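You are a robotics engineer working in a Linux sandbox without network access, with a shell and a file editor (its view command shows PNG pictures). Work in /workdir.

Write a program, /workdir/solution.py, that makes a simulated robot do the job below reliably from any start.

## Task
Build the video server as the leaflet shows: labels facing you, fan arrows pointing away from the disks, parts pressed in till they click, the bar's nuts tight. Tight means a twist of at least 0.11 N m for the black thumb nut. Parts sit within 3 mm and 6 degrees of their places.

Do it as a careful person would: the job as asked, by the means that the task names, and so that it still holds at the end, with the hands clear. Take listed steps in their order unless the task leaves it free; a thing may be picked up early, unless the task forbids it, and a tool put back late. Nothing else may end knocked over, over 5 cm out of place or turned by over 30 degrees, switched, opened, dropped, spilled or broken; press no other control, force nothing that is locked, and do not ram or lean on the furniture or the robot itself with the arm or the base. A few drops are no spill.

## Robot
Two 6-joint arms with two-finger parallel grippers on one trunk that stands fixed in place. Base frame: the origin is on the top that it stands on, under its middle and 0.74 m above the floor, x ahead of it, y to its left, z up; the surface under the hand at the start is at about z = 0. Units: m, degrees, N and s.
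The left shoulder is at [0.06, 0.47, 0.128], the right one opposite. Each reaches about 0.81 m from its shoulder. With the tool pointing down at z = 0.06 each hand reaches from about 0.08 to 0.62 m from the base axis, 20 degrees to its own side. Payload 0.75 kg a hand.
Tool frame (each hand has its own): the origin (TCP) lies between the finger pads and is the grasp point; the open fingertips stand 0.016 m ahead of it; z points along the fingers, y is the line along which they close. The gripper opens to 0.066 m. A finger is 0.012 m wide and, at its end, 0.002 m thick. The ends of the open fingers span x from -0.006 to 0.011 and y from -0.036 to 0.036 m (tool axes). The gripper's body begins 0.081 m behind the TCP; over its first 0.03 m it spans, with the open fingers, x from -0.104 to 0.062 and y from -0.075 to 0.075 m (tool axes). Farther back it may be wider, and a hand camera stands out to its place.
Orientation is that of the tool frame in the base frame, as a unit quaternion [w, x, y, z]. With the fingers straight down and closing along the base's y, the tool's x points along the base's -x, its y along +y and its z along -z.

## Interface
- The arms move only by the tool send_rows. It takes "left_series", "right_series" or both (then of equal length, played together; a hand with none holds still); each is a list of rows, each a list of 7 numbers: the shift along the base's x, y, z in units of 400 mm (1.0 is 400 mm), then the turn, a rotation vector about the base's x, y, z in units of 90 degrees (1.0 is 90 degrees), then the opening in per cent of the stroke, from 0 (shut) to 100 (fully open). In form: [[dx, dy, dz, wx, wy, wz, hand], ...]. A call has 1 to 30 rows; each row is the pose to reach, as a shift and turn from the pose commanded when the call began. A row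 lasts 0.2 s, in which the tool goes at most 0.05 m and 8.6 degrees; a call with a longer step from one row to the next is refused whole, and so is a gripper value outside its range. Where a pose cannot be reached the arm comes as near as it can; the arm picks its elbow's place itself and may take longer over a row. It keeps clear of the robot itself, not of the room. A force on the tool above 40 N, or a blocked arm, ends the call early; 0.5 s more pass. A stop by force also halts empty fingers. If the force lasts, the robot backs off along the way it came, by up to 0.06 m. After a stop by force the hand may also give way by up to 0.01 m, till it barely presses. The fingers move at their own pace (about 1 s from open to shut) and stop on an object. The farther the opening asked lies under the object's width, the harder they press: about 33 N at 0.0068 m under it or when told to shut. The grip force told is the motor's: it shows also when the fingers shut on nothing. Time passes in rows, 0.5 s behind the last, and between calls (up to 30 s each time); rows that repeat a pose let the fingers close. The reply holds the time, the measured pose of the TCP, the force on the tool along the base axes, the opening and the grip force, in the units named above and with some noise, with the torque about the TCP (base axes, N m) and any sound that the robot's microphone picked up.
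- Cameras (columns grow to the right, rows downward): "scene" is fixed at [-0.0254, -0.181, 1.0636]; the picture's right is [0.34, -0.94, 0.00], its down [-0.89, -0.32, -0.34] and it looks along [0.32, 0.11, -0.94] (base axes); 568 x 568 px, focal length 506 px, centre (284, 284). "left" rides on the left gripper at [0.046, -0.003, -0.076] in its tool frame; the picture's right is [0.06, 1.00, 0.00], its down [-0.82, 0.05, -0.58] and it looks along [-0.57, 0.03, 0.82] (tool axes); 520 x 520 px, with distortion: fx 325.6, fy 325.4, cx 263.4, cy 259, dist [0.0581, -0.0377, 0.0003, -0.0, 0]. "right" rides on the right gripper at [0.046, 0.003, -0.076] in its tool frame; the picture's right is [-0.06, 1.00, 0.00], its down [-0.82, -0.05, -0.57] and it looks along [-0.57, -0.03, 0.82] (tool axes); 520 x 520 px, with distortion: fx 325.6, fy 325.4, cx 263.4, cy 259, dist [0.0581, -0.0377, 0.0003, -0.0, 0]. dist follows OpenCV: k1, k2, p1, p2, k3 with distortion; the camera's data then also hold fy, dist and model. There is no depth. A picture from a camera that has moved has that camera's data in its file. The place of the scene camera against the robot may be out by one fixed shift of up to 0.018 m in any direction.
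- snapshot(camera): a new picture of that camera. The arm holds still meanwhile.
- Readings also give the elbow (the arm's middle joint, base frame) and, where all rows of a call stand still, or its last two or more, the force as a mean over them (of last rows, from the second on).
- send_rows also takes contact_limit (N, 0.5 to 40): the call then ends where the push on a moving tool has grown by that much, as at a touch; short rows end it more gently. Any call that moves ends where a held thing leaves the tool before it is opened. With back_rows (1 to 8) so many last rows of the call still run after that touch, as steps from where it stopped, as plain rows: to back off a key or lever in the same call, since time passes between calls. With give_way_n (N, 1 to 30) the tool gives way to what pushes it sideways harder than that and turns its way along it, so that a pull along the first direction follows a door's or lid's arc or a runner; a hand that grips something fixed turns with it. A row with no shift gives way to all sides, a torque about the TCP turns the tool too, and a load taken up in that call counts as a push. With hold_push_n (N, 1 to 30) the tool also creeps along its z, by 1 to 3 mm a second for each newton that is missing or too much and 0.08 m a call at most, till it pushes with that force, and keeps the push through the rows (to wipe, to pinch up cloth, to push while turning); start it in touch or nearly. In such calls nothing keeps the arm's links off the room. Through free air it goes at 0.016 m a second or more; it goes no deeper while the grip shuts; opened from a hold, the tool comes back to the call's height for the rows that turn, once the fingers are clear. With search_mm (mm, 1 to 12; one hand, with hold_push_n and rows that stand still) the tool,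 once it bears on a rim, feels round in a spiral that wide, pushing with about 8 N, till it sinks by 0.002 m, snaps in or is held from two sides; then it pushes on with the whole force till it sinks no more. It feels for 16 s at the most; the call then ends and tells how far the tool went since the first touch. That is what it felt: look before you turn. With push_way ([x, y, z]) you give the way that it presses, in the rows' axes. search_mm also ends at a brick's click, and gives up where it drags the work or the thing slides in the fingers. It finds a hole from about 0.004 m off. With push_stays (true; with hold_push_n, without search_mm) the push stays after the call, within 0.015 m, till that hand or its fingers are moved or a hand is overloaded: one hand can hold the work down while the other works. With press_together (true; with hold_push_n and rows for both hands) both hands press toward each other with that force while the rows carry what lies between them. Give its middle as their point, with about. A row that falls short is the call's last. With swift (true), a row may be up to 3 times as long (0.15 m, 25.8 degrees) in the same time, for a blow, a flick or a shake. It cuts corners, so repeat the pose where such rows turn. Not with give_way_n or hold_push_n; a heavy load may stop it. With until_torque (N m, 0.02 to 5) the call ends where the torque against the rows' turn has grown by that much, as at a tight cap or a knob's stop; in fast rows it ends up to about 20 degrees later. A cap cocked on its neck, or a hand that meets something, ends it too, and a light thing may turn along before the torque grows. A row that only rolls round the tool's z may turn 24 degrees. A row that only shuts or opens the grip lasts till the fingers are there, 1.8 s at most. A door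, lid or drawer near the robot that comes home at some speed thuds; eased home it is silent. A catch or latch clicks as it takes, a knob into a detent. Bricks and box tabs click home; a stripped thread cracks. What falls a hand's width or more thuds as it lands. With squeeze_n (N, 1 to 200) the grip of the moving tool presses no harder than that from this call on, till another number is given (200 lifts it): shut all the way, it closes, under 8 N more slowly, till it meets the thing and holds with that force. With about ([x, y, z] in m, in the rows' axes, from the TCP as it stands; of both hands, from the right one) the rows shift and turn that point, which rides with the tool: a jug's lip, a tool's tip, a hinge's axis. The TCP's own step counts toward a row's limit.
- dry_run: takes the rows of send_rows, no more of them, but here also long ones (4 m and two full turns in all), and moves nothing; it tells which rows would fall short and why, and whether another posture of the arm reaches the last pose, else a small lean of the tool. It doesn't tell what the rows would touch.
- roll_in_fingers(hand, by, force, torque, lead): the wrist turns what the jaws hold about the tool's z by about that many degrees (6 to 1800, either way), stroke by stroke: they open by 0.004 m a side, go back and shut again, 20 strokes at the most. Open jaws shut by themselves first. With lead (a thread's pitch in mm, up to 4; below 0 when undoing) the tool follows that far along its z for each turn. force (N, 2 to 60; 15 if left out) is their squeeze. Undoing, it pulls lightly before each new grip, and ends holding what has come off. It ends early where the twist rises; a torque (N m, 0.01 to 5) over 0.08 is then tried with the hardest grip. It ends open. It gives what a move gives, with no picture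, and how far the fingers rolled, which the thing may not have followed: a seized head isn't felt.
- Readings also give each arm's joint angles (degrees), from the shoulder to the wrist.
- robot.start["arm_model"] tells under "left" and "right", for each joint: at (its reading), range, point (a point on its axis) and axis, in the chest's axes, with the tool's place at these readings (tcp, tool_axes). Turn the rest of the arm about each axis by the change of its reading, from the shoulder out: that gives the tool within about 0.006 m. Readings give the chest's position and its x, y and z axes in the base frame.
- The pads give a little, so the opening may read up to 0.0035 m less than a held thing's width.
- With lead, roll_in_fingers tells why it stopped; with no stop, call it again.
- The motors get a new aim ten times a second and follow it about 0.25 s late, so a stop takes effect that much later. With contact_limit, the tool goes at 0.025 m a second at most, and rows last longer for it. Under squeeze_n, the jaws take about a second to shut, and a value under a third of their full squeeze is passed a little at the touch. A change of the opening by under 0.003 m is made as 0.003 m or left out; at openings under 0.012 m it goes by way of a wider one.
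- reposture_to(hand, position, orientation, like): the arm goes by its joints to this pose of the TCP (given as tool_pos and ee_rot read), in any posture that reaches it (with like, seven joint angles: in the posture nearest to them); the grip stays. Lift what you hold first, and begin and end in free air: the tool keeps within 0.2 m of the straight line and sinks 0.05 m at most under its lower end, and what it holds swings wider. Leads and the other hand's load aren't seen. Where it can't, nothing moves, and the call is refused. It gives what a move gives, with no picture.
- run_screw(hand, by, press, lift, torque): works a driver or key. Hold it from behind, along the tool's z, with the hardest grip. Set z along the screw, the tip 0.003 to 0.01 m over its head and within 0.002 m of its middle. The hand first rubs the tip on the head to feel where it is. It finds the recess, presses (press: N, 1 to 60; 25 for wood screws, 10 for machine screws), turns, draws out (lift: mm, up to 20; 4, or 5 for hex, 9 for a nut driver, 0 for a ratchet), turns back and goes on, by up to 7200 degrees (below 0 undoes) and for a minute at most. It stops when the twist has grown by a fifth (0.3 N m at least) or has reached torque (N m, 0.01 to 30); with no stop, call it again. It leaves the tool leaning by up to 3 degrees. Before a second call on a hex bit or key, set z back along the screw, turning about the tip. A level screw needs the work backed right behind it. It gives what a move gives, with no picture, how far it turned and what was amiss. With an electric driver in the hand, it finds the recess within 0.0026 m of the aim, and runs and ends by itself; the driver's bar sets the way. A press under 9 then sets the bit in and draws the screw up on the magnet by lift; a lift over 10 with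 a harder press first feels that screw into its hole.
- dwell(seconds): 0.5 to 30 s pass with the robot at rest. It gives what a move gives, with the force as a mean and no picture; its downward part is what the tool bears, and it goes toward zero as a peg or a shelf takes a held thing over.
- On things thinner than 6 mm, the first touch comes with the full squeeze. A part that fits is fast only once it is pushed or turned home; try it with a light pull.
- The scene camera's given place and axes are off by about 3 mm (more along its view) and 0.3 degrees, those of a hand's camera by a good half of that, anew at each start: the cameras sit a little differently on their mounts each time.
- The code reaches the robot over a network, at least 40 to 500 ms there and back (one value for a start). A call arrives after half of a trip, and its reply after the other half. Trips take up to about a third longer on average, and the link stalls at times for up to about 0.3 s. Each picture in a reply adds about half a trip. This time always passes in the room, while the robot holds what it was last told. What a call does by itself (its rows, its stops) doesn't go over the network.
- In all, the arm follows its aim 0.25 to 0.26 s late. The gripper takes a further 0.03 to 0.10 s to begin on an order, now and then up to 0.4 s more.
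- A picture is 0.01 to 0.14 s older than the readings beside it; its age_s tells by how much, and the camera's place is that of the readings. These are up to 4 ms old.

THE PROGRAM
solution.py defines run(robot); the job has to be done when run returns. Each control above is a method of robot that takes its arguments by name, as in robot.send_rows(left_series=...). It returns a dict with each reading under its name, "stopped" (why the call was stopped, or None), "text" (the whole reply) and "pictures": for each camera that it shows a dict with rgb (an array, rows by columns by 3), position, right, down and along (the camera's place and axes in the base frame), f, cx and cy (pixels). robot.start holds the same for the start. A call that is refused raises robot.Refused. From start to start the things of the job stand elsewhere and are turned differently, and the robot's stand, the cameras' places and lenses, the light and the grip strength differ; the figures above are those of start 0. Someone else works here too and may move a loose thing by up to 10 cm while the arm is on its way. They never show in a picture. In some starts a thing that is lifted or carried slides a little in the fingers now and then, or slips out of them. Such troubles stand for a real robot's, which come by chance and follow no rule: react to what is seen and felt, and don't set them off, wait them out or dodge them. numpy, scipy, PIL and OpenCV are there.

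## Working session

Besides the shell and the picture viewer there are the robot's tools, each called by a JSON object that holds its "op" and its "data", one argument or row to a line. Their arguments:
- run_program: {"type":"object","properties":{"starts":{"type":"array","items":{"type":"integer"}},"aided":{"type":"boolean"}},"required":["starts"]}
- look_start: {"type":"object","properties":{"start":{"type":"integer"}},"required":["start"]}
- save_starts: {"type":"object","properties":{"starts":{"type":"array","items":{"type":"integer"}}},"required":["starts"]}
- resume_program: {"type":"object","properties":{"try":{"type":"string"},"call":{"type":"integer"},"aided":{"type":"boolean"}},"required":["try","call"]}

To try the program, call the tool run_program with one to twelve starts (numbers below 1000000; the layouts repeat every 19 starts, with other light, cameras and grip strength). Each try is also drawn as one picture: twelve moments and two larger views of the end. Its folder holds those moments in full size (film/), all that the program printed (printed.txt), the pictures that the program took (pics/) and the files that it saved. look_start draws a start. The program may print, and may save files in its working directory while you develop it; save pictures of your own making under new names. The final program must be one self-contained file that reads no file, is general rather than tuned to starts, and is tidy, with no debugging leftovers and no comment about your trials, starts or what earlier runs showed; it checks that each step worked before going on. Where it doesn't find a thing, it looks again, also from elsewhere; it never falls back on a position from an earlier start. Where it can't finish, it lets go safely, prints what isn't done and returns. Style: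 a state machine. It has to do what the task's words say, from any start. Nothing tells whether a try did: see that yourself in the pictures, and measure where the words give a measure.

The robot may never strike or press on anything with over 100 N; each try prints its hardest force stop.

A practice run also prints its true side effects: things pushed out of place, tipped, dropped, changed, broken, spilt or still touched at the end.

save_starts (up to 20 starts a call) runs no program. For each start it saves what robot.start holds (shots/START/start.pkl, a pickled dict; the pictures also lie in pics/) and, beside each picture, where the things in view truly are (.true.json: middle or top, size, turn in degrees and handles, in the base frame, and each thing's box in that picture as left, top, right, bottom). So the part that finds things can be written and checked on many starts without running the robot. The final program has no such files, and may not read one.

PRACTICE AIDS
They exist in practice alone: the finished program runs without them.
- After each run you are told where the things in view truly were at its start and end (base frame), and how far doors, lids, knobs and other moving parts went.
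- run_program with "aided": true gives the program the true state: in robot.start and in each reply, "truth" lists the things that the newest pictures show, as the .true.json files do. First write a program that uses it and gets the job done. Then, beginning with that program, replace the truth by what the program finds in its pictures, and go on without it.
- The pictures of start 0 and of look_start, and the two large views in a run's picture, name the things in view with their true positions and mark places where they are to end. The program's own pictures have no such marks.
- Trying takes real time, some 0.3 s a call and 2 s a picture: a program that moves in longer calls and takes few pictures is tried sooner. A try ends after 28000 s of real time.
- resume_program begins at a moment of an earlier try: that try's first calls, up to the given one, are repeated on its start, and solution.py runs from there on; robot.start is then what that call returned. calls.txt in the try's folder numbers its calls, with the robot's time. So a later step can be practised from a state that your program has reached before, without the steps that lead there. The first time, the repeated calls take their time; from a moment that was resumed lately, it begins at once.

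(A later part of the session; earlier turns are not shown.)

```bash
cd /workdir; ls src dev; wc -l src/*.py; cat src/g_arm.py
```

```text
dev:
__pycache__
build.py
cal4.py
calmodel.py
cases.py
devjob.py
fake.py
fake_run.py
final.py
find_test.py
fingerfit.py
fiterr.py
gauge.pkl
geo.py
grip.pkl
grip.py
harness.py
kin.py
lag.pkl
lagdata.py
lagfit.py
lib.py
loc.py
models.tmpl
models_fit.tmpl
plan_test.py
poses.pkl
rec.py
refine.py
replay.py
sfm.py
show.py
startposes.pkl
surveys.py
t_job.py
t_lag.py
t_noise.py
t_noise2.py
t_nut.py
t_phys1.py
t_phys2.py
t_survey.py
views.py

src:
a_math.py
b_solids.py
c_models.py
d_vision.py
e_kinematics.py
f_relief.py
g_arm.py
h_kinds.py
i_finding.py
j_planning.py
k_job.py
    94 src/a_math.py
    95 src/b_solids.py
   191 src/c_models.py
   260 src/d_vision.py
   119 src/e_kinematics.py
    98 src/f_relief.py
   479 src/g_arm.py
   175 src/h_kinds.py
   349 src/i_finding.py
   138 src/j_planning.py
   356 src/k_job.py
  2354 total
# ----------------------------------------------------------------------------
# An arm: moving it to where it is meant to be, and looking with its camera
# ----------------------------------------------------------------------------

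class Trouble(Exception):
    """A step did not go as planned."""


def camera_pose(picture):
    pose = shift(*1000 * np.array(picture["position"]))
    pose[:3, :3] = Rotation.from_matrix(np.c_[picture["right"], picture["down"], picture["along"]]).as_matrix()
    return pose


class Encoder:
    """Turns a picture's camera pose, which is finer and newer than the last reading, into a
    reading. The two differ by a mount on the tool and by a shift in the base frame."""

    def __init__(self):
        self.rows, self.values, self.turns = [np.c_[np.zeros((3, 3)), 0.15 * np.eye(3)]], [np.zeros(3)], []

    def tool(self, reading, camera):
        self.rows.append(np.c_[reading[:3, :3], np.eye(3)])
        self.values.append(camera[:3, 3] - reading[:3, 3])
        self.turns.append(reading[:3, :3].T @ camera[:3, :3])
        places = np.linalg.lstsq(np.vstack(self.rows), np.concatenate(self.values), rcond=None)[0]
        self.mount = shift(*places[:3])
        self.mount[:3, :3] = Rotation.from_matrix(self.turns).mean().as_matrix()
        return shift(*-places[3:]) @ camera @ inv(self.mount)


class Lag:
    """How far each joint stays behind its aim: a sag, and a friction band on the side of its
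    last motion. Both grow with the arm's weight on the joint, and are learnt from the readings."""

    TYPICAL = np.array([[0, 0, 0.12, 0], [0, -1.5, 0.17, 0.8], [0, -1.35, 0.15, 0.62],
                        [0, -4.5, 0.1, 2], [0, -4.5, 0.15, 2], [0, -5, 0.14, 2]])
    ROW_SCATTER, EXACT_SCATTER = np.array([0.14, 0.16, 0.23, 0.19, 0.22, 0.23]), np.full(6, 0.06)
    GIVE = np.array([0.18, 0.18, 0.157, 0.62, 0.62, 0.62])
    PRESLIDE = 0.07

    def __init__(self, chain):
        self.chain, self.values = chain, self.TYPICAL.copy()
        self.covariance = np.array([spread(0.1, 0.01 + 0.22 * abs(sag), 0.04, 0.01 + 0.2 * band)
                                    for _, sag, _, band in self.TYPICAL])
        self.side, self.moved, self.weight = np.zeros(6), np.zeros(6), 0.0

    def terms(self, q, side):
        """What the values are multiplied by."""
        pose, points, axes = self.chain.links(q)
        elbow, wrist, hand = (np.cross(point - points, axes)[:, 2] / 1000
                              for point in (points[2], points[3], apply(pose, (-10, 0, -100))))
        lever = hand + 0.3 * wrist + 0.5 * elbow * (np.arange(6) < 2)
        return np.c_[np.ones(6), lever, side, side * np.abs(lever)]

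    def give(self, q, weight):
        """How much farther the aim has to lie for a weight between the fingers."""
        pose, points, axes = self.chain.links(q)
        return -self.GIVE * weight * np.cross(pose[:3, 3] - points, axes)[:, 2] / 1000

    def aim(self, q, side=np.zeros(6)):
        return q + self.give(q, self.weight) + (self.terms(q, side) * self.values).sum(1)

    def aims(self, q, path):
        aims, steps = [], np.diff([q, *path], axis=0)
        for step, goal in zip(steps, path):
            self.side = np.clip(self.side + step / self.PRESLIDE, -1, 1)
            aims.append(self.aim(goal, self.side))
        self.moved = np.abs(steps).sum(0)
        self.covariance[:, 0, 0] += min(0.015 + 0.002 * norm(self.moved), 0.09) ** 2
        return np.array(aims)

    def learn(self, q, aim, scatter):
        terms, misses = self.terms(q, self.side), aim - self.aim(q, self.side)
        for j in np.flatnonzero((np.abs(self.side) == 1) & (self.moved > 2 * scatter) & (np.abs(misses) < 1)):
            covariance = self.covariance[j]
            gain = covariance @ terms[j] / (terms[j] @ covariance @ terms[j] + scatter[j] ** 2)
            self.values[j] += gain * misses[j]
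            covariance -= np.outer(gain, terms[j] @ covariance)


class Arm:
    """All poses are true ones of the tool, in the kit's frame."""

    HOME = np.array([10.0, -25.0, 105.0, 0.0, 100.0, 0.0])
    EFFORT = np.array([1, 1, 1, 0.7, 0.7, 0.5])
    SWEET_SPOT = 17

    def __init__(self, robot, side, world):
        self.robot, self.side, self.world, self.chain = robot, side, world, Chain(side)
        self.lag, self.opening, self.load, self.clicked = Lag(self.chain), STROKE, None, False
        self.read(robot.start)
        self.encoder = Encoder()
        self.encoder.tool(self.reading, camera_pose(robot.start["pictures"][side]))
        self.mount, self.patch = self.encoder.mount, np.eye(4)
        self.calibration = Calibration(self.chain, world.stand.pose, self.mount)
        self.aim, self.held_width = None, 0.0

    # Readings and kinematics

    def read(self, reply):
        w, x, y, z = reply[self.side + "_ee_rot"]
        self.reading = shift(*1000 * np.array(reply[self.side + "_tool_pos"]))
        self.reading[:3, :3] = Rotation.from_quat([x, y, z, w]).as_matrix()
        q = self.chain.joints(self.reading)
        self.q = q if np.isfinite(q).all() else np.delete(reply[self.side + "_joint angles"], 2)
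        self.width = 1000 * reply[self.side + "_width"]
        self.reply = self.listen(reply)

    def listen(self, reply):
        self.clicked |= any(word in reply.get("heard", "") for word in ("snap", "click"))
        return reply

    def pose_at(self, q):
        return self.patch @ self.calibration.camera(q) @ inv(self.mount)

    @property
    def pose(self):
        return self.pose_at(self.q)

    def joints(self, poses):
        return self.calibration.joints(inv(self.patch) @ poses @ self.mount)

    def slack(self, q):
        """How many degrees these postures are from the arm's limits; below 0 if beyond."""
        ends = np.minimum(q - self.chain.LOW, self.chain.HIGH - q).min(-1) - 2.5
        folded = 106 + 0.3 * np.maximum(150 - np.abs(q[..., 5]), 0) - q[..., 4]
        return np.nan_to_num(np.min([ends, folded, q[..., 2] - self.chain.CRANK - 9], 0), nan=-99)

    # Motion

    def sync(self, aim):
        """Sets the commanded pose outright. For a short way, this is more exact than rows."""
        pose = self.chain.tool(aim)
        x, y, z, w = Rotation.from_matrix(pose[:3, :3]).as_quat().tolist()
        self.read(self.robot.reposture_to(hand=self.side, position=(pose[:3, 3] / 1000).tolist(),
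                                          orientation=[w, x, y, z]))
        self.aim = None if self.reply["stopped"] else aim
        return self.reply["stopped"]

    def play(self, aims, **options):
        """Sends joint aims as rows. Returns why they were stopped, if they were."""
        if self.aim is None and self.sync(self.lag.aim(self.q)):
            return self.reply["stopped"]
        smooth = [self.aim]
        for aim in aims:
            gap, angle = gap_between(self.chain.tool(smooth[-1]), self.chain.tool(aim))
            smooth += list(np.linspace(smooth[-1], aim, 2 + int(max(gap / 49, angle / 8.4)))[1:])
        for first in range(1, len(smooth), 30):
            origin, chunk = self.chain.tool(self.aim), smooth[first:first + 30]
            rows = [[*(step_between(origin, self.chain.tool(aim)) / np.repeat([400, 90], 3)).tolist(),
                     float(np.clip(100 * self.opening / STROKE, 0, 100))] for aim in chunk]
            self.read(self.robot.send_rows(**{self.side + "_series": rows}, **options))
            self.aim = chunk[-1]
            if self.reply["stopped"] or "short" in self.reply["text"]:
                self.aim = None
                return self.reply["stopped"] or "fell short"

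    def paced(self, path, speed):
        """Rows along a fine path of postures, starting and ending gently."""
        poses = self.chain.tool(path)
        gaps = norm(np.diff(poses[:, :3, 3], axis=0), axis=1) / (0.2 * speed)
        angles = deg(norm(np.diff(poses[:, :3, :3], axis=0), axis=(1, 2))) / 2 ** 0.5 / min(7.6, 1 + speed / 12)
        length = np.r_[0, np.cumsum(np.maximum(gaps, angles) + 1e-9)]
        rows = 1
        while True:
            pace = np.minimum(np.minimum(np.arange(1, rows + 1), np.arange(rows, 0, -1)) * 0.4 + (speed < 70), 1)
            if pace.sum() >= length[-1]:
                marks = np.cumsum(pace) / pace.sum() * length[-1]
                return [np.array([np.interp(mark, length, joint) for joint in path.T]) for mark in marks]
            rows += 1

    def line(self, start, goal):
        """Postures along the straight way between two poses."""
        step = step_between(start, goal)
        path = self.joints(np.array([nudged(start, step * t) for t in np.linspace(0, 1, 12)]))
        if not np.isfinite(path).all():
            raise Trouble("the way is out of reach")
        return path

    def follow(self, legs, free=True, settle=2):
        """Runs legs of (path, speed). Free motion teaches the lag and must not be stopped."""
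        rows = [row for path, speed in legs for row in self.paced(path, speed)]
        stopped = self.play(self.lag.aims(self.q, rows + rows[-1:] * settle))
        if stopped and free:
            raise Trouble("the arm was stopped: " + stopped)
        if free:
            self.lag.learn(self.q, self.aim, Lag.ROW_SCATTER)

    def slide(self, goal, free=True):
        """Goes straight to a pose in short, exact moves. Joints that turn round first take up their friction."""
        start, step = self.pose, step_between(self.pose, goal)
        length = norm(step[:3]) + 2 * norm(step[3:])
        shares = list(np.linspace(0, 1, 2 + int(length / 30))[1:])
        if length > 3 and ((self.line(start, goal)[-1] - self.q) * self.lag.side < -0.15)[1:3].any():
            shares.insert(0, 1.5 / length)
        for share in shares:
            stopped = self.sync(*self.lag.aims(self.q, self.line(start, nudged(start, share * step))[-1:]))
            if stopped:
                raise Trouble("the arm was stopped: " + stopped)
            if free:
                self.lag.learn(self.q, self.aim, Lag.EXACT_SCATTER)

    def settle_at(self, goal, tolerance=0.5):
        """Comes down to a pose, again if it lands too far beside it."""
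        for attempt in range(4):
            if attempt:
                self.slide(shift(z=2.5) @ goal)
            self.slide(goal)
            if norm(step_between(goal, self.pose)[:3] * [1, 1, 0.6]) < tolerance * (1 + 0.3 * attempt):
                break

    def press(self, goal, force):
        """Goes to a pose and leans on it, by aiming each joint as far beyond as it will give."""
        rows = self.paced(self.line(self.pose, goal), 40)
        aims, q = list(self.lag.aims(self.q, rows)), rows[-1]
        give = self.lag.give(q, -force)
        side = np.where(np.abs(give) > 0.3, np.sign(give), self.lag.side)
        shares = [*np.linspace(0, 1, 2 + int(force / 5))[1:], 1, 1]
        return self.play(aims + [self.lag.aim(q, side) + share * give for share in shares])

    def push(self, force, seconds=0.6, **options):
        """Lets the robot press straight down, with the rows standing still."""
        rows = [[0.0] * 6 + [100 * self.opening / STROKE]] * round(seconds / 0.2)
        way = (self.reading @ inv(self.pose))[:3, :3] @ -Z
        self.read(self.robot.send_rows(**{self.side + "_series": rows}, hold_push_n=force,
                                       push_way=way.tolist(), **options))
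        self.aim = None

    def relax(self, force=0):
        """Takes all force off what the hand touches, or all but this much downward."""
        aim = self.lag.aim(self.q) + self.lag.give(self.q, -force)
        if self.aim is None:
            self.sync(aim)
        else:
            self.play(np.linspace(self.aim, aim, 3)[1:])

    def grip(self, opening):
        self.opening = min(opening, STROKE)
        return self.play([self.lag.aim(self.q) if self.aim is None else self.aim])

    def roll(self, angle, torque, pace=23.9):
        """Turns the hand about its own axis until the torque is met. Returns whether it was."""
        if self.aim is None:
            self.relax()
        axis = self.chain.tool(self.aim)[:3, 2]
        turns = [0, *np.linspace(0, angle, 1 + int(np.ceil(abs(angle) / pace)))[1:], angle]
        rows = [[0.0, 0.0, 0.0, *(axis * t / 90).tolist(), 100 * self.opening / STROKE] for t in turns]
        self.read(self.robot.send_rows(**{self.side + "_series": rows}, until_torque=torque))
        self.aim = self.aim + np.eye(6)[5] * self.chain.sign * angle
        if self.reply["stopped"] or "short" in self.reply["text"]:
            self.aim = None
        return "torque" in (self.reply["stopped"] or "")

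    # The load

    def take(self, part, grip):
        """Notes a part as held. The pads centre and align it; the rest is as the hand came down."""
        miss = inv(part.pose @ grip) @ self.pose
        part.in_hand = inv(grip @ shift(miss[0, 3], 0, miss[2, 3]) @ ry(turn_of(miss)[1]))
        part.carrier, self.load, self.lag.weight, self.held_width = None, part, part.kind.weight, self.width

    def let_go(self):
        self.load.in_hand, self.load, self.lag.weight = None, None, 0.0

    def dropped(self):
        return self.load and self.width < min(self.held_width - 1.5, 0.6 * self.held_width)

    def find_load(self, view, suspect):
        """Fits the load to a view, as it was taken. A bulky or suspect one is also tried as it may have slid."""
        part, axes, results = self.load, np.kron(np.eye(2), self.pose[:3, :3]), []
        priors = [(spread(0.8, 0.4, 0.8, 1, 1.5, 1), 0), (spread(4, 0.5, 4, 2, 10, 2), 0.12)]
        for prior, handicap in priors[:1 + (suspect or part.kind.bulky)]:
            part.pose = self.pose @ part.in_hand
            fit = align([view], [part], apply(self.pose, TIP - 6 * Z), axes @ prior @ axes.T)
            results.append((fit.share - handicap, part.pose))
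        part.share, part.pose = max(results, key=lambda result: result[0])
        read_marks(part, view)
        part.in_hand = inv(self.pose) @ part.pose

    # Finding a way

    def clear(self, q, relief, ease=TRAVEL):
        """Whether the arm, with its load or with open fingers, is clear of everything in these postures."""
        poses = self.pose_at(q)
        free = relief.admits(poses, self.width if self.load else STROKE, ease)
        if self.load:
            free &= relief.above(poses @ self.load.in_hand, self.load.kind.skin,
                                 relief.MAPS[ease, 0], 0.8 * relief.HEADROOM[ease, 0]) > 0
        _, joints, _ = self.chain.links(q + self.calibration.offsets)
        forearm = apply(self.calibration.base, np.linspace(joints[:, 2], joints[:, 3], 8))
        heights = relief.height(forearm[..., 0], forearm[..., 1], 5)
        return free & (forearm[..., 2] - 45 > heights).all(0)

    def raised(self, q):
        """Postures above this one: straight up, and swung up at the shoulder."""
        straight = self.joints(np.array([shift(z=height) @ self.pose_at(q) for height in (35, 80)]))
        swung = np.clip(q + np.outer((5, 12, 20, 30), [0, -1, 0, 0, 1, 0]), self.chain.LOW + 3, self.chain.HIGH - 3)
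        return [*straight[self.slack(straight) > -1], *swung]

    def route(self, start, goal):
        """The quickest legs between two postures, by way of others. Less room means less speed."""
        relief = self.world.relief(self.load)
        others = (start + goal) / 2 + np.random.default_rng(0).normal(size=(120, 6)) * [25, 25, 25, 20, 25, 20]
        others = others[self.slack(others) > 0]
        nodes = np.array([start, goal, *self.raised(start), *self.raised(goal), *others[self.clear(others, relief)][:30]])
        costs, legs = 12 + norm((nodes[:, None] - nodes) * self.EFFORT, axis=2), {}
        while len(legs) < 200:
            totals, before = dijkstra(costs, indices=0, return_predecessors=True)
            if totals[1] == np.inf:
                break
            hops = [(before[1], 1)]
            while hops[0][0]:
                hops.insert(0, (before[hops[0][0]], hops[0][0]))
            if all(hop in legs for hop in hops):
                return [legs[hop] for hop in hops]
            a, b = next(hop for hop in hops if hop not in legs)
            path = np.linspace(nodes[a], nodes[b], 3 + int(np.abs(nodes[a] - nodes[b]) @ [1, 1, 0.8, 0.4, 0.4, 0.25]))
            for ease, speed, toll in ((TRAVEL, 220, 1), (NEAR, 90, 6), (TIGHT, 45, 20), (None, 0, np.inf)):
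                if not ease or self.clear(path[2 * (a == 0):len(path) - (b == 1)], relief, ease).all():
                    costs[a, b], legs[a, b] = toll * costs[a, b], (path, speed)
                    break
        raise Trouble("there is no clear way")

    def over(self, pose, least):
        """The lowest posture straight above a pose from which the arm can travel."""
        q = self.joints(np.array([shift(z=height) @ pose for height in np.arange(least, 160, 8)]))
        q = q[np.logical_and.accumulate(self.slack(q) > -2)]
        if not len(q):
            raise Trouble("there is no room above")
        relief = self.world.relief(self.load)
        return q[(self.clear(q, relief).astype(int) + self.clear(q, relief, NEAR)).argmax()]

    def way_up(self, least):
        """The leg that takes the hand out from between things."""
        return self.line(self.pose, self.pose_at(self.over(self.pose, least))), 90

    def rise(self, least):
        self.follow([self.way_up(least)], free=False, settle=0)

    def travel(self, goal, before=(), after=()):
        """Goes to a posture through free air, between the given legs."""
        self.opening = self.opening if self.load else STROKE
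        start = before[-1][0][-1] if before else self.q
        self.follow([*before, *self.route(start, goal), *after])
        self.patch = np.eye(4)

    def park(self):
        if np.abs(self.q - self.HOME).max() > 5:
            self.travel(self.HOME)

    # Sight

    def riders(self):
        return [Body(finger_mask(round(self.width)), inv(self.mount))]

    def snap(self):
        picture = self.listen(self.robot.snapshot(camera=self.side))["pictures"][self.side]
        q = self.q = self.chain.joints(self.encoder.tool(self.reading, camera_pose(picture)))
        if self.load:
            self.load.pose = self.pose @ self.load.in_hand
        view = View(picture, self.patch @ self.calibration.camera(q), self.world.bodies(), self.riders())
        view.q = q
        return view

    def register(self, view):
        """Lays a view on the kit's edges. Returns the fit, if it can be trusted."""
        view.pose = expected = self.calibration.camera(view.q)
        fit = align([view], self.world.kit, expected[:3, 3], self.calibration.doubt(view.q), move_views=True)
        if fit.share > 0.35 and fit.count > 25:
            return fit
        view.pose = expected

    def track(self, view, carrier):
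        """Follows the chassis or the tray, if it is seen much better somewhere else than where it was."""
        riders = [carrier, *(part for part in self.world.parts if part.carrier is carrier)]
        results, before, usual = [], carrier.pose, np.trace(self.calibration.doubt(view.q)[:2, :2]) ** 0.5
        for doubt, handicap in ((usual, 0), (2.5, 0.07), (8, 0.15)):
            fit = align([view], riders, self.pose[:3, 3], spread(doubt, doubt, 0.3, 0.03, 0.03, doubt / 2.5))
            results.append((fit.share - handicap, fit, carrier.pose))
            self.world.move(carrier, before)
            if fit.share > 0.7:
                break
        _, fit, pose = max(results, key=lambda result: result[0])
        if fit.share > 0.45 and fit.count > 60 and norm(fit.step[:2]) + abs(fit.step[5]) > 0.8 + 1.5 * usual:
            self.world.move(carrier, pose)

    def look(self, carrier=None):
        """A picture, with its pose corrected by the kit. It also teaches the calibration."""
        self.patch = np.eye(4)
        view = self.snap()
        if carrier:
            self.track(view, carrier)
        fit = self.register(view)
        if fit:
            self.calibration.add(view.q, nudged(view.pose, fit.bias), fit.information)
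            self.patch = view.pose @ inv(self.calibration.camera(view.q))
        return view

    def would_see(self, q, point):
        x, y, z = apply(inv(self.calibration.camera(q)), point)
        return abs(x) < 0.5 * z and -0.55 * z < y < 0.3 * z

    def vantage(self, point, distance, dislike=lambda ways: 0, slants=(0, 15, 30, 45), near=None):
        """A posture from which the camera sees the point, if there is one. Dislike rates the ways of looking."""
        circle = np.arange(0, 360, 22.5)
        slant, azimuth, roll = (a.ravel() for a in np.meshgrid(slants, circle, circle))
        cameras = np.tile(np.eye(4), (len(slant), 1, 1))
        cameras[:, :3, :3] = spin(2, azimuth) @ spin(1, 180 - slant) @ spin(2, roll)
        ways = cameras[:, :3, 2].copy()
        cameras[:, :3, 3] = point - distance * ways
        q = self.calibration.joints(cameras @ rx(-self.SWEET_SPOT))
        cost = norm((q - (self.q if near is None else near)) * self.EFFORT, axis=1) + 0.6 * slant + dislike(ways)
        order = np.flatnonzero((self.slack(q) > 0) & ((slant > 0) | (azimuth == 0)))
        order = order[np.argsort(cost[order])]
        relief, screen = self.world.relief(self.load), self.world.relief(self.load, *self.world.unsurveyed)
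        sight = np.outer(np.linspace(0, distance - 25, 80), Z)
        for first in range(0, len(order), 24):
            ids = order[first:first + 24]
            ids = ids[self.clear(q[ids], relief) & (screen.above(cameras[ids], sight) > 0)]
            if len(ids):
                return q[ids[0]]

    def find_kit(self):
        """The first sighting of the kit, which is told by its two green boards."""
        for k in range(6):
            posture = self.vantage(np.array([10.0, 0, 20]) + 30 * (k % 3) * self.chain.sign * Y, 340,
                                   lambda ways: 90 * norm(ways - rz(25 * (k % 2))[:3, :3] @ [0.4, 0, -0.9], axis=1))
            if posture is not None:
                self.travel(posture)
            view = self.snap()
            for pose in [inv(place) @ view.pose for place in green_places(view)]:
                view.pose = pose
                pivot = view.on_level(view.centre - [0, 100], PCB)
                align([view], self.world.kit, pivot, spread(9, 9, 7, 2.5, 2.5, 2.5), move_views=True, finest=2)
                fit = align([view], self.world.kit, view.pose[:3, 3], spread(3, 3, 3, 0.7, 0.7, 0.7), move_views=True)
                if fit.share > 0.42:
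                    self.calibration.add(view.q, view.pose, fit.information)
                    self.world.stand.pose = self.calibration.base
                    return view
        raise Trouble("the kit is not to be seen")

    def find_fingers(self, views):
        """Corrects the camera's place on the hand by the open fingers in some pictures."""
        fingers = Body(fingertip_shape(self.width), np.eye(4))
        views = [copy.copy(view) for view in views]
        for view in views:
            view.pose, view.scenery, view.riders = self.mount, [BACKDROP], []
        fit = align(views, [fingers], self.mount[:3, 3], spread(1.8, 1.4, 2.2, 0.15, 0.15, 0.15))
        if fit.share > 0.3:
            self.mount = inv(fingers.pose) @ self.mount


def green_places(view):
    """Poses of the kit that lay its boards on the green in a picture, the best first."""
    pitch = 6.0
    xs, ys = np.arange(-330, 330, pitch), np.arange(-420, 420, pitch)
    points = np.stack(np.meshgrid(xs, ys, [PCB], indexing="ij"), -1).reshape(-1, 3)
    colours = view.colours(view.project(points).reshape(len(xs), len(ys), 2), 1.5)
    shown = view.sees(view.scene()[-1:], points).reshape(len(xs), len(ys))
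    green = colours[..., 1] > 1.25 * np.maximum(colours[..., 0], colours[..., 2]) + 2
    evidence = (shown * np.where(green, 1, -0.25)).astype(np.float32)
    grid = np.stack(np.meshgrid(np.arange(-162, 163, pitch), np.arange(-240, 241, pitch), indexing="ij"), -1)
    peaks = []
    for yaw in (-12, -6, 0, 6, 12):
        x, y = np.moveaxis(grid @ rz(yaw)[:2, :2], -1, 0)
        pattern = np.full(x.shape, -0.7, np.float32)
        for (x0, x1), (y0, y1) in (MAINBOARD, BACKPLANE):
            pattern[(x > x0) & (x < x1) & (y > y0) & (y < y1)] = 1
        score = cv2.filter2D(evidence, -1, pattern, borderType=cv2.BORDER_CONSTANT)
        peaks += [(score[i, j] * (1 - abs(yaw) / 200), xs[i], ys[j], yaw)
                  for i, j in np.argwhere((score == cv2.dilate(score, np.ones((15, 15)))) & (score > 0))]
    places = []
    for _, x, y, yaw in sorted(peaks, reverse=True):
        if all(norm(place[:2, 3] - (x, y)) > 40 for place in places):
            places.append(shift(x, y) @ rz(yaw))
    return places[:3]
```

```bash
cd /workdir; cat src/k_job.py
```

```text
# ----------------------------------------------------------------------------
# The job, as a state machine
# ----------------------------------------------------------------------------

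SURVEY = {"right": ((130, -120), (130, 30), (-200, -30), (-200, -250), (-60, -290), (-50, -420), (120, -420),
                    (260, -330), (90, -260)),
          "left": ((130, 120), (260, 280), (130, 330), (20, 290), (-110, 330), (-200, 200))}


class Job:
    """Each state is a method that returns the next state. Trouble leads to recover."""

    PATIENCE = 9

    def __init__(self, robot):
        self.robot, self.world = robot, World()
        self.arms = [Arm(robot, side, self.world) for side in SURVEY]
        self.finder, self.steps = Finder(self.world), list(STEPS)
        self.arm, self.part, self.transfer, self.place = self.arms[0], None, None, None
        self.unsurveyed, self.survey_views = list(self.arms), []
        self.setbacks, self.plans, self.looks = 0, 0, []

    def run(self):
        state = self.survey
        while state:
            try:
                state = state()
            except (Trouble, self.robot.Refused) as trouble:
                print(f"Trouble in {state.__name__}: {trouble}")
                self.setbacks += 1
                state = self.recover if self.setbacks <= self.PATIENCE else self.give_up

    # Helpers

    def use(self, arm):
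        """Makes an arm the working one, with the other out of its way."""
        if arm is not self.arm or not self.survey_views:
            self.arm = self.arms[arm is self.arms[0]]
            self.arm.park()
        self.arm = arm
        return arm

    def nearest_arms(self, point):
        return sorted(self.arms, key=lambda arm: norm(apply(arm.calibration.base, arm.chain.shoulder) - point)
                      - 70 * (arm is self.arm))

    def look_at(self, point, distance, arms=None, carrier=None, **wishes):
        """A picture of a point, by the nearest arm that can take it."""
        for arm in arms or self.nearest_arms(point):
            for farther in (0, 40, 90):
                posture = arm.vantage(np.array(point, float), distance + farther, **wishes)
                if posture is not None:
                    self.use(arm).travel(posture)
                    return arm.look(carrier)

    def seat(self):
        """The seat of the step at hand. A nut is put on aslant where the arm is at full stretch."""
        kind, seat = self.steps[0]
        seat = self.world.chassis.pose @ seat
        if kind is THUMB_NUT:
            arm = self.nearest_arms(seat[:3, 3])[0]
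            way = (seat[:3, 3] - apply(arm.calibration.base, arm.chain.shoulder)) * [1, 1, 0]
            seat = placed(turn(np.interp(norm(way), (520, 560), (0, 10)) * np.cross(unit(way), Z)) @ seat, seat[:3, 3])
        return seat

    def tool_at(self, height):
        """The hand's pose with its load this high over the target."""
        return shift(z=height) @ self.target() @ inv(self.part.in_hand)

    def target(self):
        return self.holder().pose @ self.place if self.holder() else self.place

    def holder(self):
        return {"seat": self.world.chassis, "rack": self.world.tray}.get(self.transfer.role)

    def height(self):
        """How high the load is over the target."""
        return (self.arm.pose @ self.part.in_hand)[2, 3] - self.target()[2, 3]

    def lose_load(self):
        self.part.pose = self.arm.pose @ self.part.in_hand
        self.arm.let_go()
        self.finder.forget(self.part)

    def look_at_load(self):
        """Checks the load and its target. Returns whether the plan still holds."""
        arm, part, before = self.arm, self.part, self.part.in_hand
        arm.find_load(arm.look(self.holder()), part.failures % 3 == 2)
        if arm.dropped() or (arm.held_width < 2 and part.share < 0.25):
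            self.lose_load()
            raise Trouble(f"the {part.kind.name} is not in the hand")
        gap, angle = gap_between(before, part.in_hand)
        return gap < 4 and angle < 6 and self.transfer.role in self.first_stops()

    def first_stops(self):
        """Where the part may go next. It is put down to be taken anew if it keeps
        failing, or if its marks have not been made out."""
        part = self.part
        if self.arm.load and part.kind.ups and part.failures % 3 == 2:
            return ["spot"]
        return ["spot", "rack"] + ["seat"] * (len(part.likely_poses()) == 1)

    # States that find things

    def survey(self):
        """Each arm finds the kit and looks over its side of the table."""
        while self.unsurveyed:
            arm = self.use(self.unsurveyed[0])
            views = [arm.find_kit(), *(self.look_at((x, y, 10), 290, [arm]) for x, y in SURVEY[arm.side])]
            views = [view for view in views if view]
            arm.find_fingers(views)
            for view in views:
                view.riders = arm.riders()
                arm.register(view)
            self.survey_views += views
            self.unsurveyed.pop(0)
        find_leaflet(self.world, self.survey_views)
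        self.world.unsurveyed = []
        self.finder.search(self.survey_views)
        return self.choose

    def choose(self):
        """Takes up the next step, once everything has been found."""
        if not self.steps:
            return self.finish
        kind, seat = self.steps[0][0], self.seat()
        parts = self.world.loose(kind)
        if self.finder.missing() and self.finder.fruitless < (8 if parts else 30):
            return self.search
        if not parts:
            print(f"The {kind.name} was not found.")
            return self.give_up
        if self.part not in parts:
            self.part = min(parts, key=lambda part: (part.failures, norm(part.pose[:3, 3] - seat[:3, 3])))
            self.plans, self.looks = 0, []
        doubtful = len(self.part.likely_poses()) > 1 or (self.part.failures and not self.looks)
        return self.examine if doubtful and len(self.looks) < 3 else self.plan

    def search(self):
        point, distance = self.finder.next_place(self.arms)
        view = self.look_at(point + 10 * Z, distance)
        self.finder.search([view] if view else [])
        return self.choose

    def examine(self):
        """Looks at the part from close by, from a side on which its marks may be."""
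        part = self.part
        faces = np.array([pose[:3, :3] @ mark.outward() for pose in part.likely_poses()
                          for mark in part.shape.marks[:1]]).reshape(-1, 3)
        earlier = np.reshape(self.looks, (-1, 3))
        view = self.look_at(part.pose[:3, 3] + 8 * Z, 170, None, part.carrier, slants=(15, 30, 45, 60), dislike=lambda ways: (
            200 * (ways @ earlier.T > 0.9).sum(1) - 350 * np.clip(-ways @ faces.T - 0.3, 0, 0.4).sum(1)))
        if not view:
            raise Trouble(f"there is no place from which to see the {part.kind.name}")
        self.looks.append(unit(part.pose[:3, 3] - view.pose[:3, 3]))
        self.finder.revisit(view, part)
        return self.choose

    def plan(self):
        self.plans += 1
        if self.plans > 12:
            raise Trouble(f"the {self.part.kind.name} keeps needing a new plan")
        self.transfer = Planner(self.world, self.arms, self.part, self.seat(), self.first_stops()).first_transfer()
        if not self.transfer:
            raise Trouble(f"no grip takes the {self.part.kind.name} to its seat")
        self.place = inv(self.holder().pose) @ self.transfer.target if self.holder() else self.transfer.target
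        self.part.pose = self.transfer.start
        if self.arm.load:
            self.part.in_hand = inv(self.transfer.grip)
        return self.carry if self.arm.load else self.approach

    # States that move a part

    def approach(self):
        """Comes over the part and fits it again, as it may have been moved."""
        part, arm = self.part, self.use(self.transfer.arm)
        before, doubts = part.pose, len(part.likely_poses())
        hover = arm.over(part.pose @ self.transfer.grip, 50)
        if arm.would_see(hover, part.pose[:3, 3]):
            arm.travel(hover)
            view = arm.look(part.carrier)
        else:
            view = self.look_at(part.pose[:3, 3], 150, [arm], part.carrier, near=hover)
        if view:
            self.finder.revisit(view, part)
        gap, angle = gap_between(before, part.pose)
        if part not in self.world.parts or gap > 3 or angle > 6 or len(part.likely_poses()) != doubts:
            return self.choose
        if np.abs(arm.q - hover).max() > 3:
            arm.travel(hover)
        return self.grasp

    def grasp(self):
        """Takes the part. One that is half way into its seat is not lifted, but driven home."""
        part, arm, width = self.part, self.arm, self.transfer.width
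        tool, seated = part.pose @ self.transfer.grip, part.carrier is self.holder() is self.world.chassis
        arm.clicked = False
        arm.grip(self.transfer.openings[0])
        arm.settle_at(tool, 1.1)
        if gap_between(tool, arm.pose)[0] > 3.5:
            raise Trouble(f"the fingers did not get round the {part.kind.name}")
        arm.grip(0)
        if not width - 4.5 < arm.width < width + 1.5:
            arm.grip(self.transfer.openings[0])
            raise Trouble(f"the fingers shut to {arm.width:.0f} mm on the {part.kind.name}")
        arm.take(part, self.transfer.grip)
        if seated and part.kind is THUMB_NUT:
            return self.screw
        if seated and part.kind.fitting.force and part.failures % 2:
            self.place = min(self.steps[0][1] @ part.kind.alike, key=lambda place: gap_between(place, part.pose)[1])
            return self.press
        return self.carry

    def carry(self):
        """Takes the part to just over its target, and sees how it lies in the hand."""
        arm = self.arm
        goal = self.tool_at(12 + (self.part.kind.fitting.entry if self.holder() else 0))
        over = arm.over(goal, 0)
        arm.travel(over, [arm.way_up(20)], [(arm.line(arm.pose_at(over), goal), 90)])
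        if not self.look_at_load():
            return self.plan
        return self.insert if self.holder() else self.set_down

    def set_down(self):
        self.arm.settle_at(self.tool_at(2), 2.0)
        self.arm.slide(self.tool_at(-1), 25, free=False)
        return self.release

    def insert(self):
        """Lowers the part past the rim of its place, and feels for the way in if it bears on it."""
        arm, (entry, end, force, _) = self.arm, self.part.kind.fitting
        arm.clicked = False
        arm.settle_at(self.tool_at(entry + 3))
        arm.slide(self.tool_at(max(entry - 7, end - 1.5)), 25, free=False)
        if self.height() > entry - 2.5:
            arm.push(8, search_mm=4)
            if self.height() > entry - 2.5:
                raise Trouble(f"the {self.part.kind.name} does not go in")
            self.part.in_hand = inv(arm.pose) @ shift(z=self.height()) @ self.target()
        if self.part.kind is THUMB_NUT:
            return self.screw
        height = self.height()
        while height > 0.5 and not arm.clicked:
            height = max(height - 11, 0.5)
            arm.slide(self.tool_at(height), 40, free=False)
            if self.height() > height + 8:
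                raise Trouble(f"the {self.part.kind.name} sticks")
        return self.press if force and self.transfer.role == "seat" else self.release

    def press(self):
        """Presses harder and harder, until the part clicks."""
        arm, force = self.arm, self.part.kind.fitting.force
        efforts = (lambda: arm.press(self.tool_at(self.height()), min(force, 26)),
                   lambda: arm.push(min(force + 6, 30), 1.0),
                   lambda: arm.push(min(force + 10, 30), search_mm=3))
        for effort in efforts:
            if not arm.clicked:
                effort()
        return self.release

    def screw(self):
        """Runs the nut down stroke by stroke, until three strokes in a row meet the torque."""
        arm, part, sign = self.arm, self.part, self.arm.chain.sign
        unwound, firm = arm.pose @ rz(-arm.q[5] * sign), 0
        for _ in range(16):
            before = arm.q[5] * sign
            met = arm.roll(WIND - before, 0.2 if firm else 0.16, 8 if firm else 23.9)
            firm = firm + 1 if met and (not firm or arm.q[5] * sign - before < 30) else int(met)
            if arm.load:
                arm.let_go()
                part.pose, part.carrier = self.world.chassis.pose @ self.steps[0][1], self.world.chassis
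            if firm == 3:
                return self.release
            start = -30 if firm else -WIND
            arm.grip(30)
            arm.slide(shift(z=8) @ arm.pose, free=False, settle=0)
            arm.roll(start - arm.q[5] * sign, 5)
            arm.look(self.world.chassis)
            arm.settle_at(placed(unwound @ rz(start), part.pose[:3, 3] + 5.2 * Z) @ shift(-2.5 if firm else -0.5, 0, -10), 1.5)
            arm.grip(0)
            if not 16 < arm.width < 21:
                raise Trouble("the fingers missed the nut")
            arm.relax(2)
        raise Trouble("the nut does not get tight")

    def release(self):
        arm, part = self.arm, self.part
        arm.relax()
        arm.grip(self.transfer.openings[1])
        if arm.load:
            arm.let_go()
            part.pose, part.carrier, self.looks = self.target(), self.holder(), []
        arm.rise(40)
        return self.check if self.transfer.role == "seat" else self.choose

    def check(self):
        """A part counts as built in if it has clicked, or else if it is seen in its seat."""
        arm, part, kind = self.arm, self.part, self.part.kind
        arm.grip(STROKE)
        view, seat = arm.look(self.world.chassis), part.pose
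        if kind.fitting.force and not arm.clicked:
            raise Trouble(f"the {kind.name} has not clicked")
        if not kind.fitting.force:
            fit = align([view], [part], seat[:3, 3], spread(0.6, 0.6, 2, 2, 2, 1))
            gap, angle = gap_between(seat, part.pose)
            if fit.share < 0.35 or gap > 2.8 or angle > 5:
                raise Trouble(f"the {kind.name} is not in its seat")
        part.built, self.setbacks = True, 0
        self.steps.pop(0)
        print(f"The {kind.name} is in.")
        return self.choose

    # States that end things

    def recover(self):
        """Gets the hand into free air, and finds out whether it still holds its load."""
        arm = self.arm
        arm.relax()
        if arm.dropped():
            self.lose_load()
        if not arm.load and not arm.opening:
            arm.grip(arm.width + 10)
        arm.rise(15)
        if self.unsurveyed:
            return self.survey
        if self.part:
            self.part.failures += 1
        if arm.load:
            self.plans = 0
            self.look_at_load()
            return self.plan
        self.part = None
        return self.choose

    def give_up(self):
        """Puts down what is held, and says what is left."""
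        for kind, _ in self.steps:
            print(f"Not done: the {kind.name}.")
        with contextlib.suppress(Trouble, self.robot.Refused):
            self.arm.relax()
            for _ in range(3 if self.arm.load else 0):
                self.arm.push(3)
            self.arm.grip(self.arm.width + 10)
            if self.arm.load:
                self.arm.let_go()
            self.arm.rise(40)
            self.finish()

    def finish(self):
        self.arm.park()


def run(robot):
    Job(robot).run()
```

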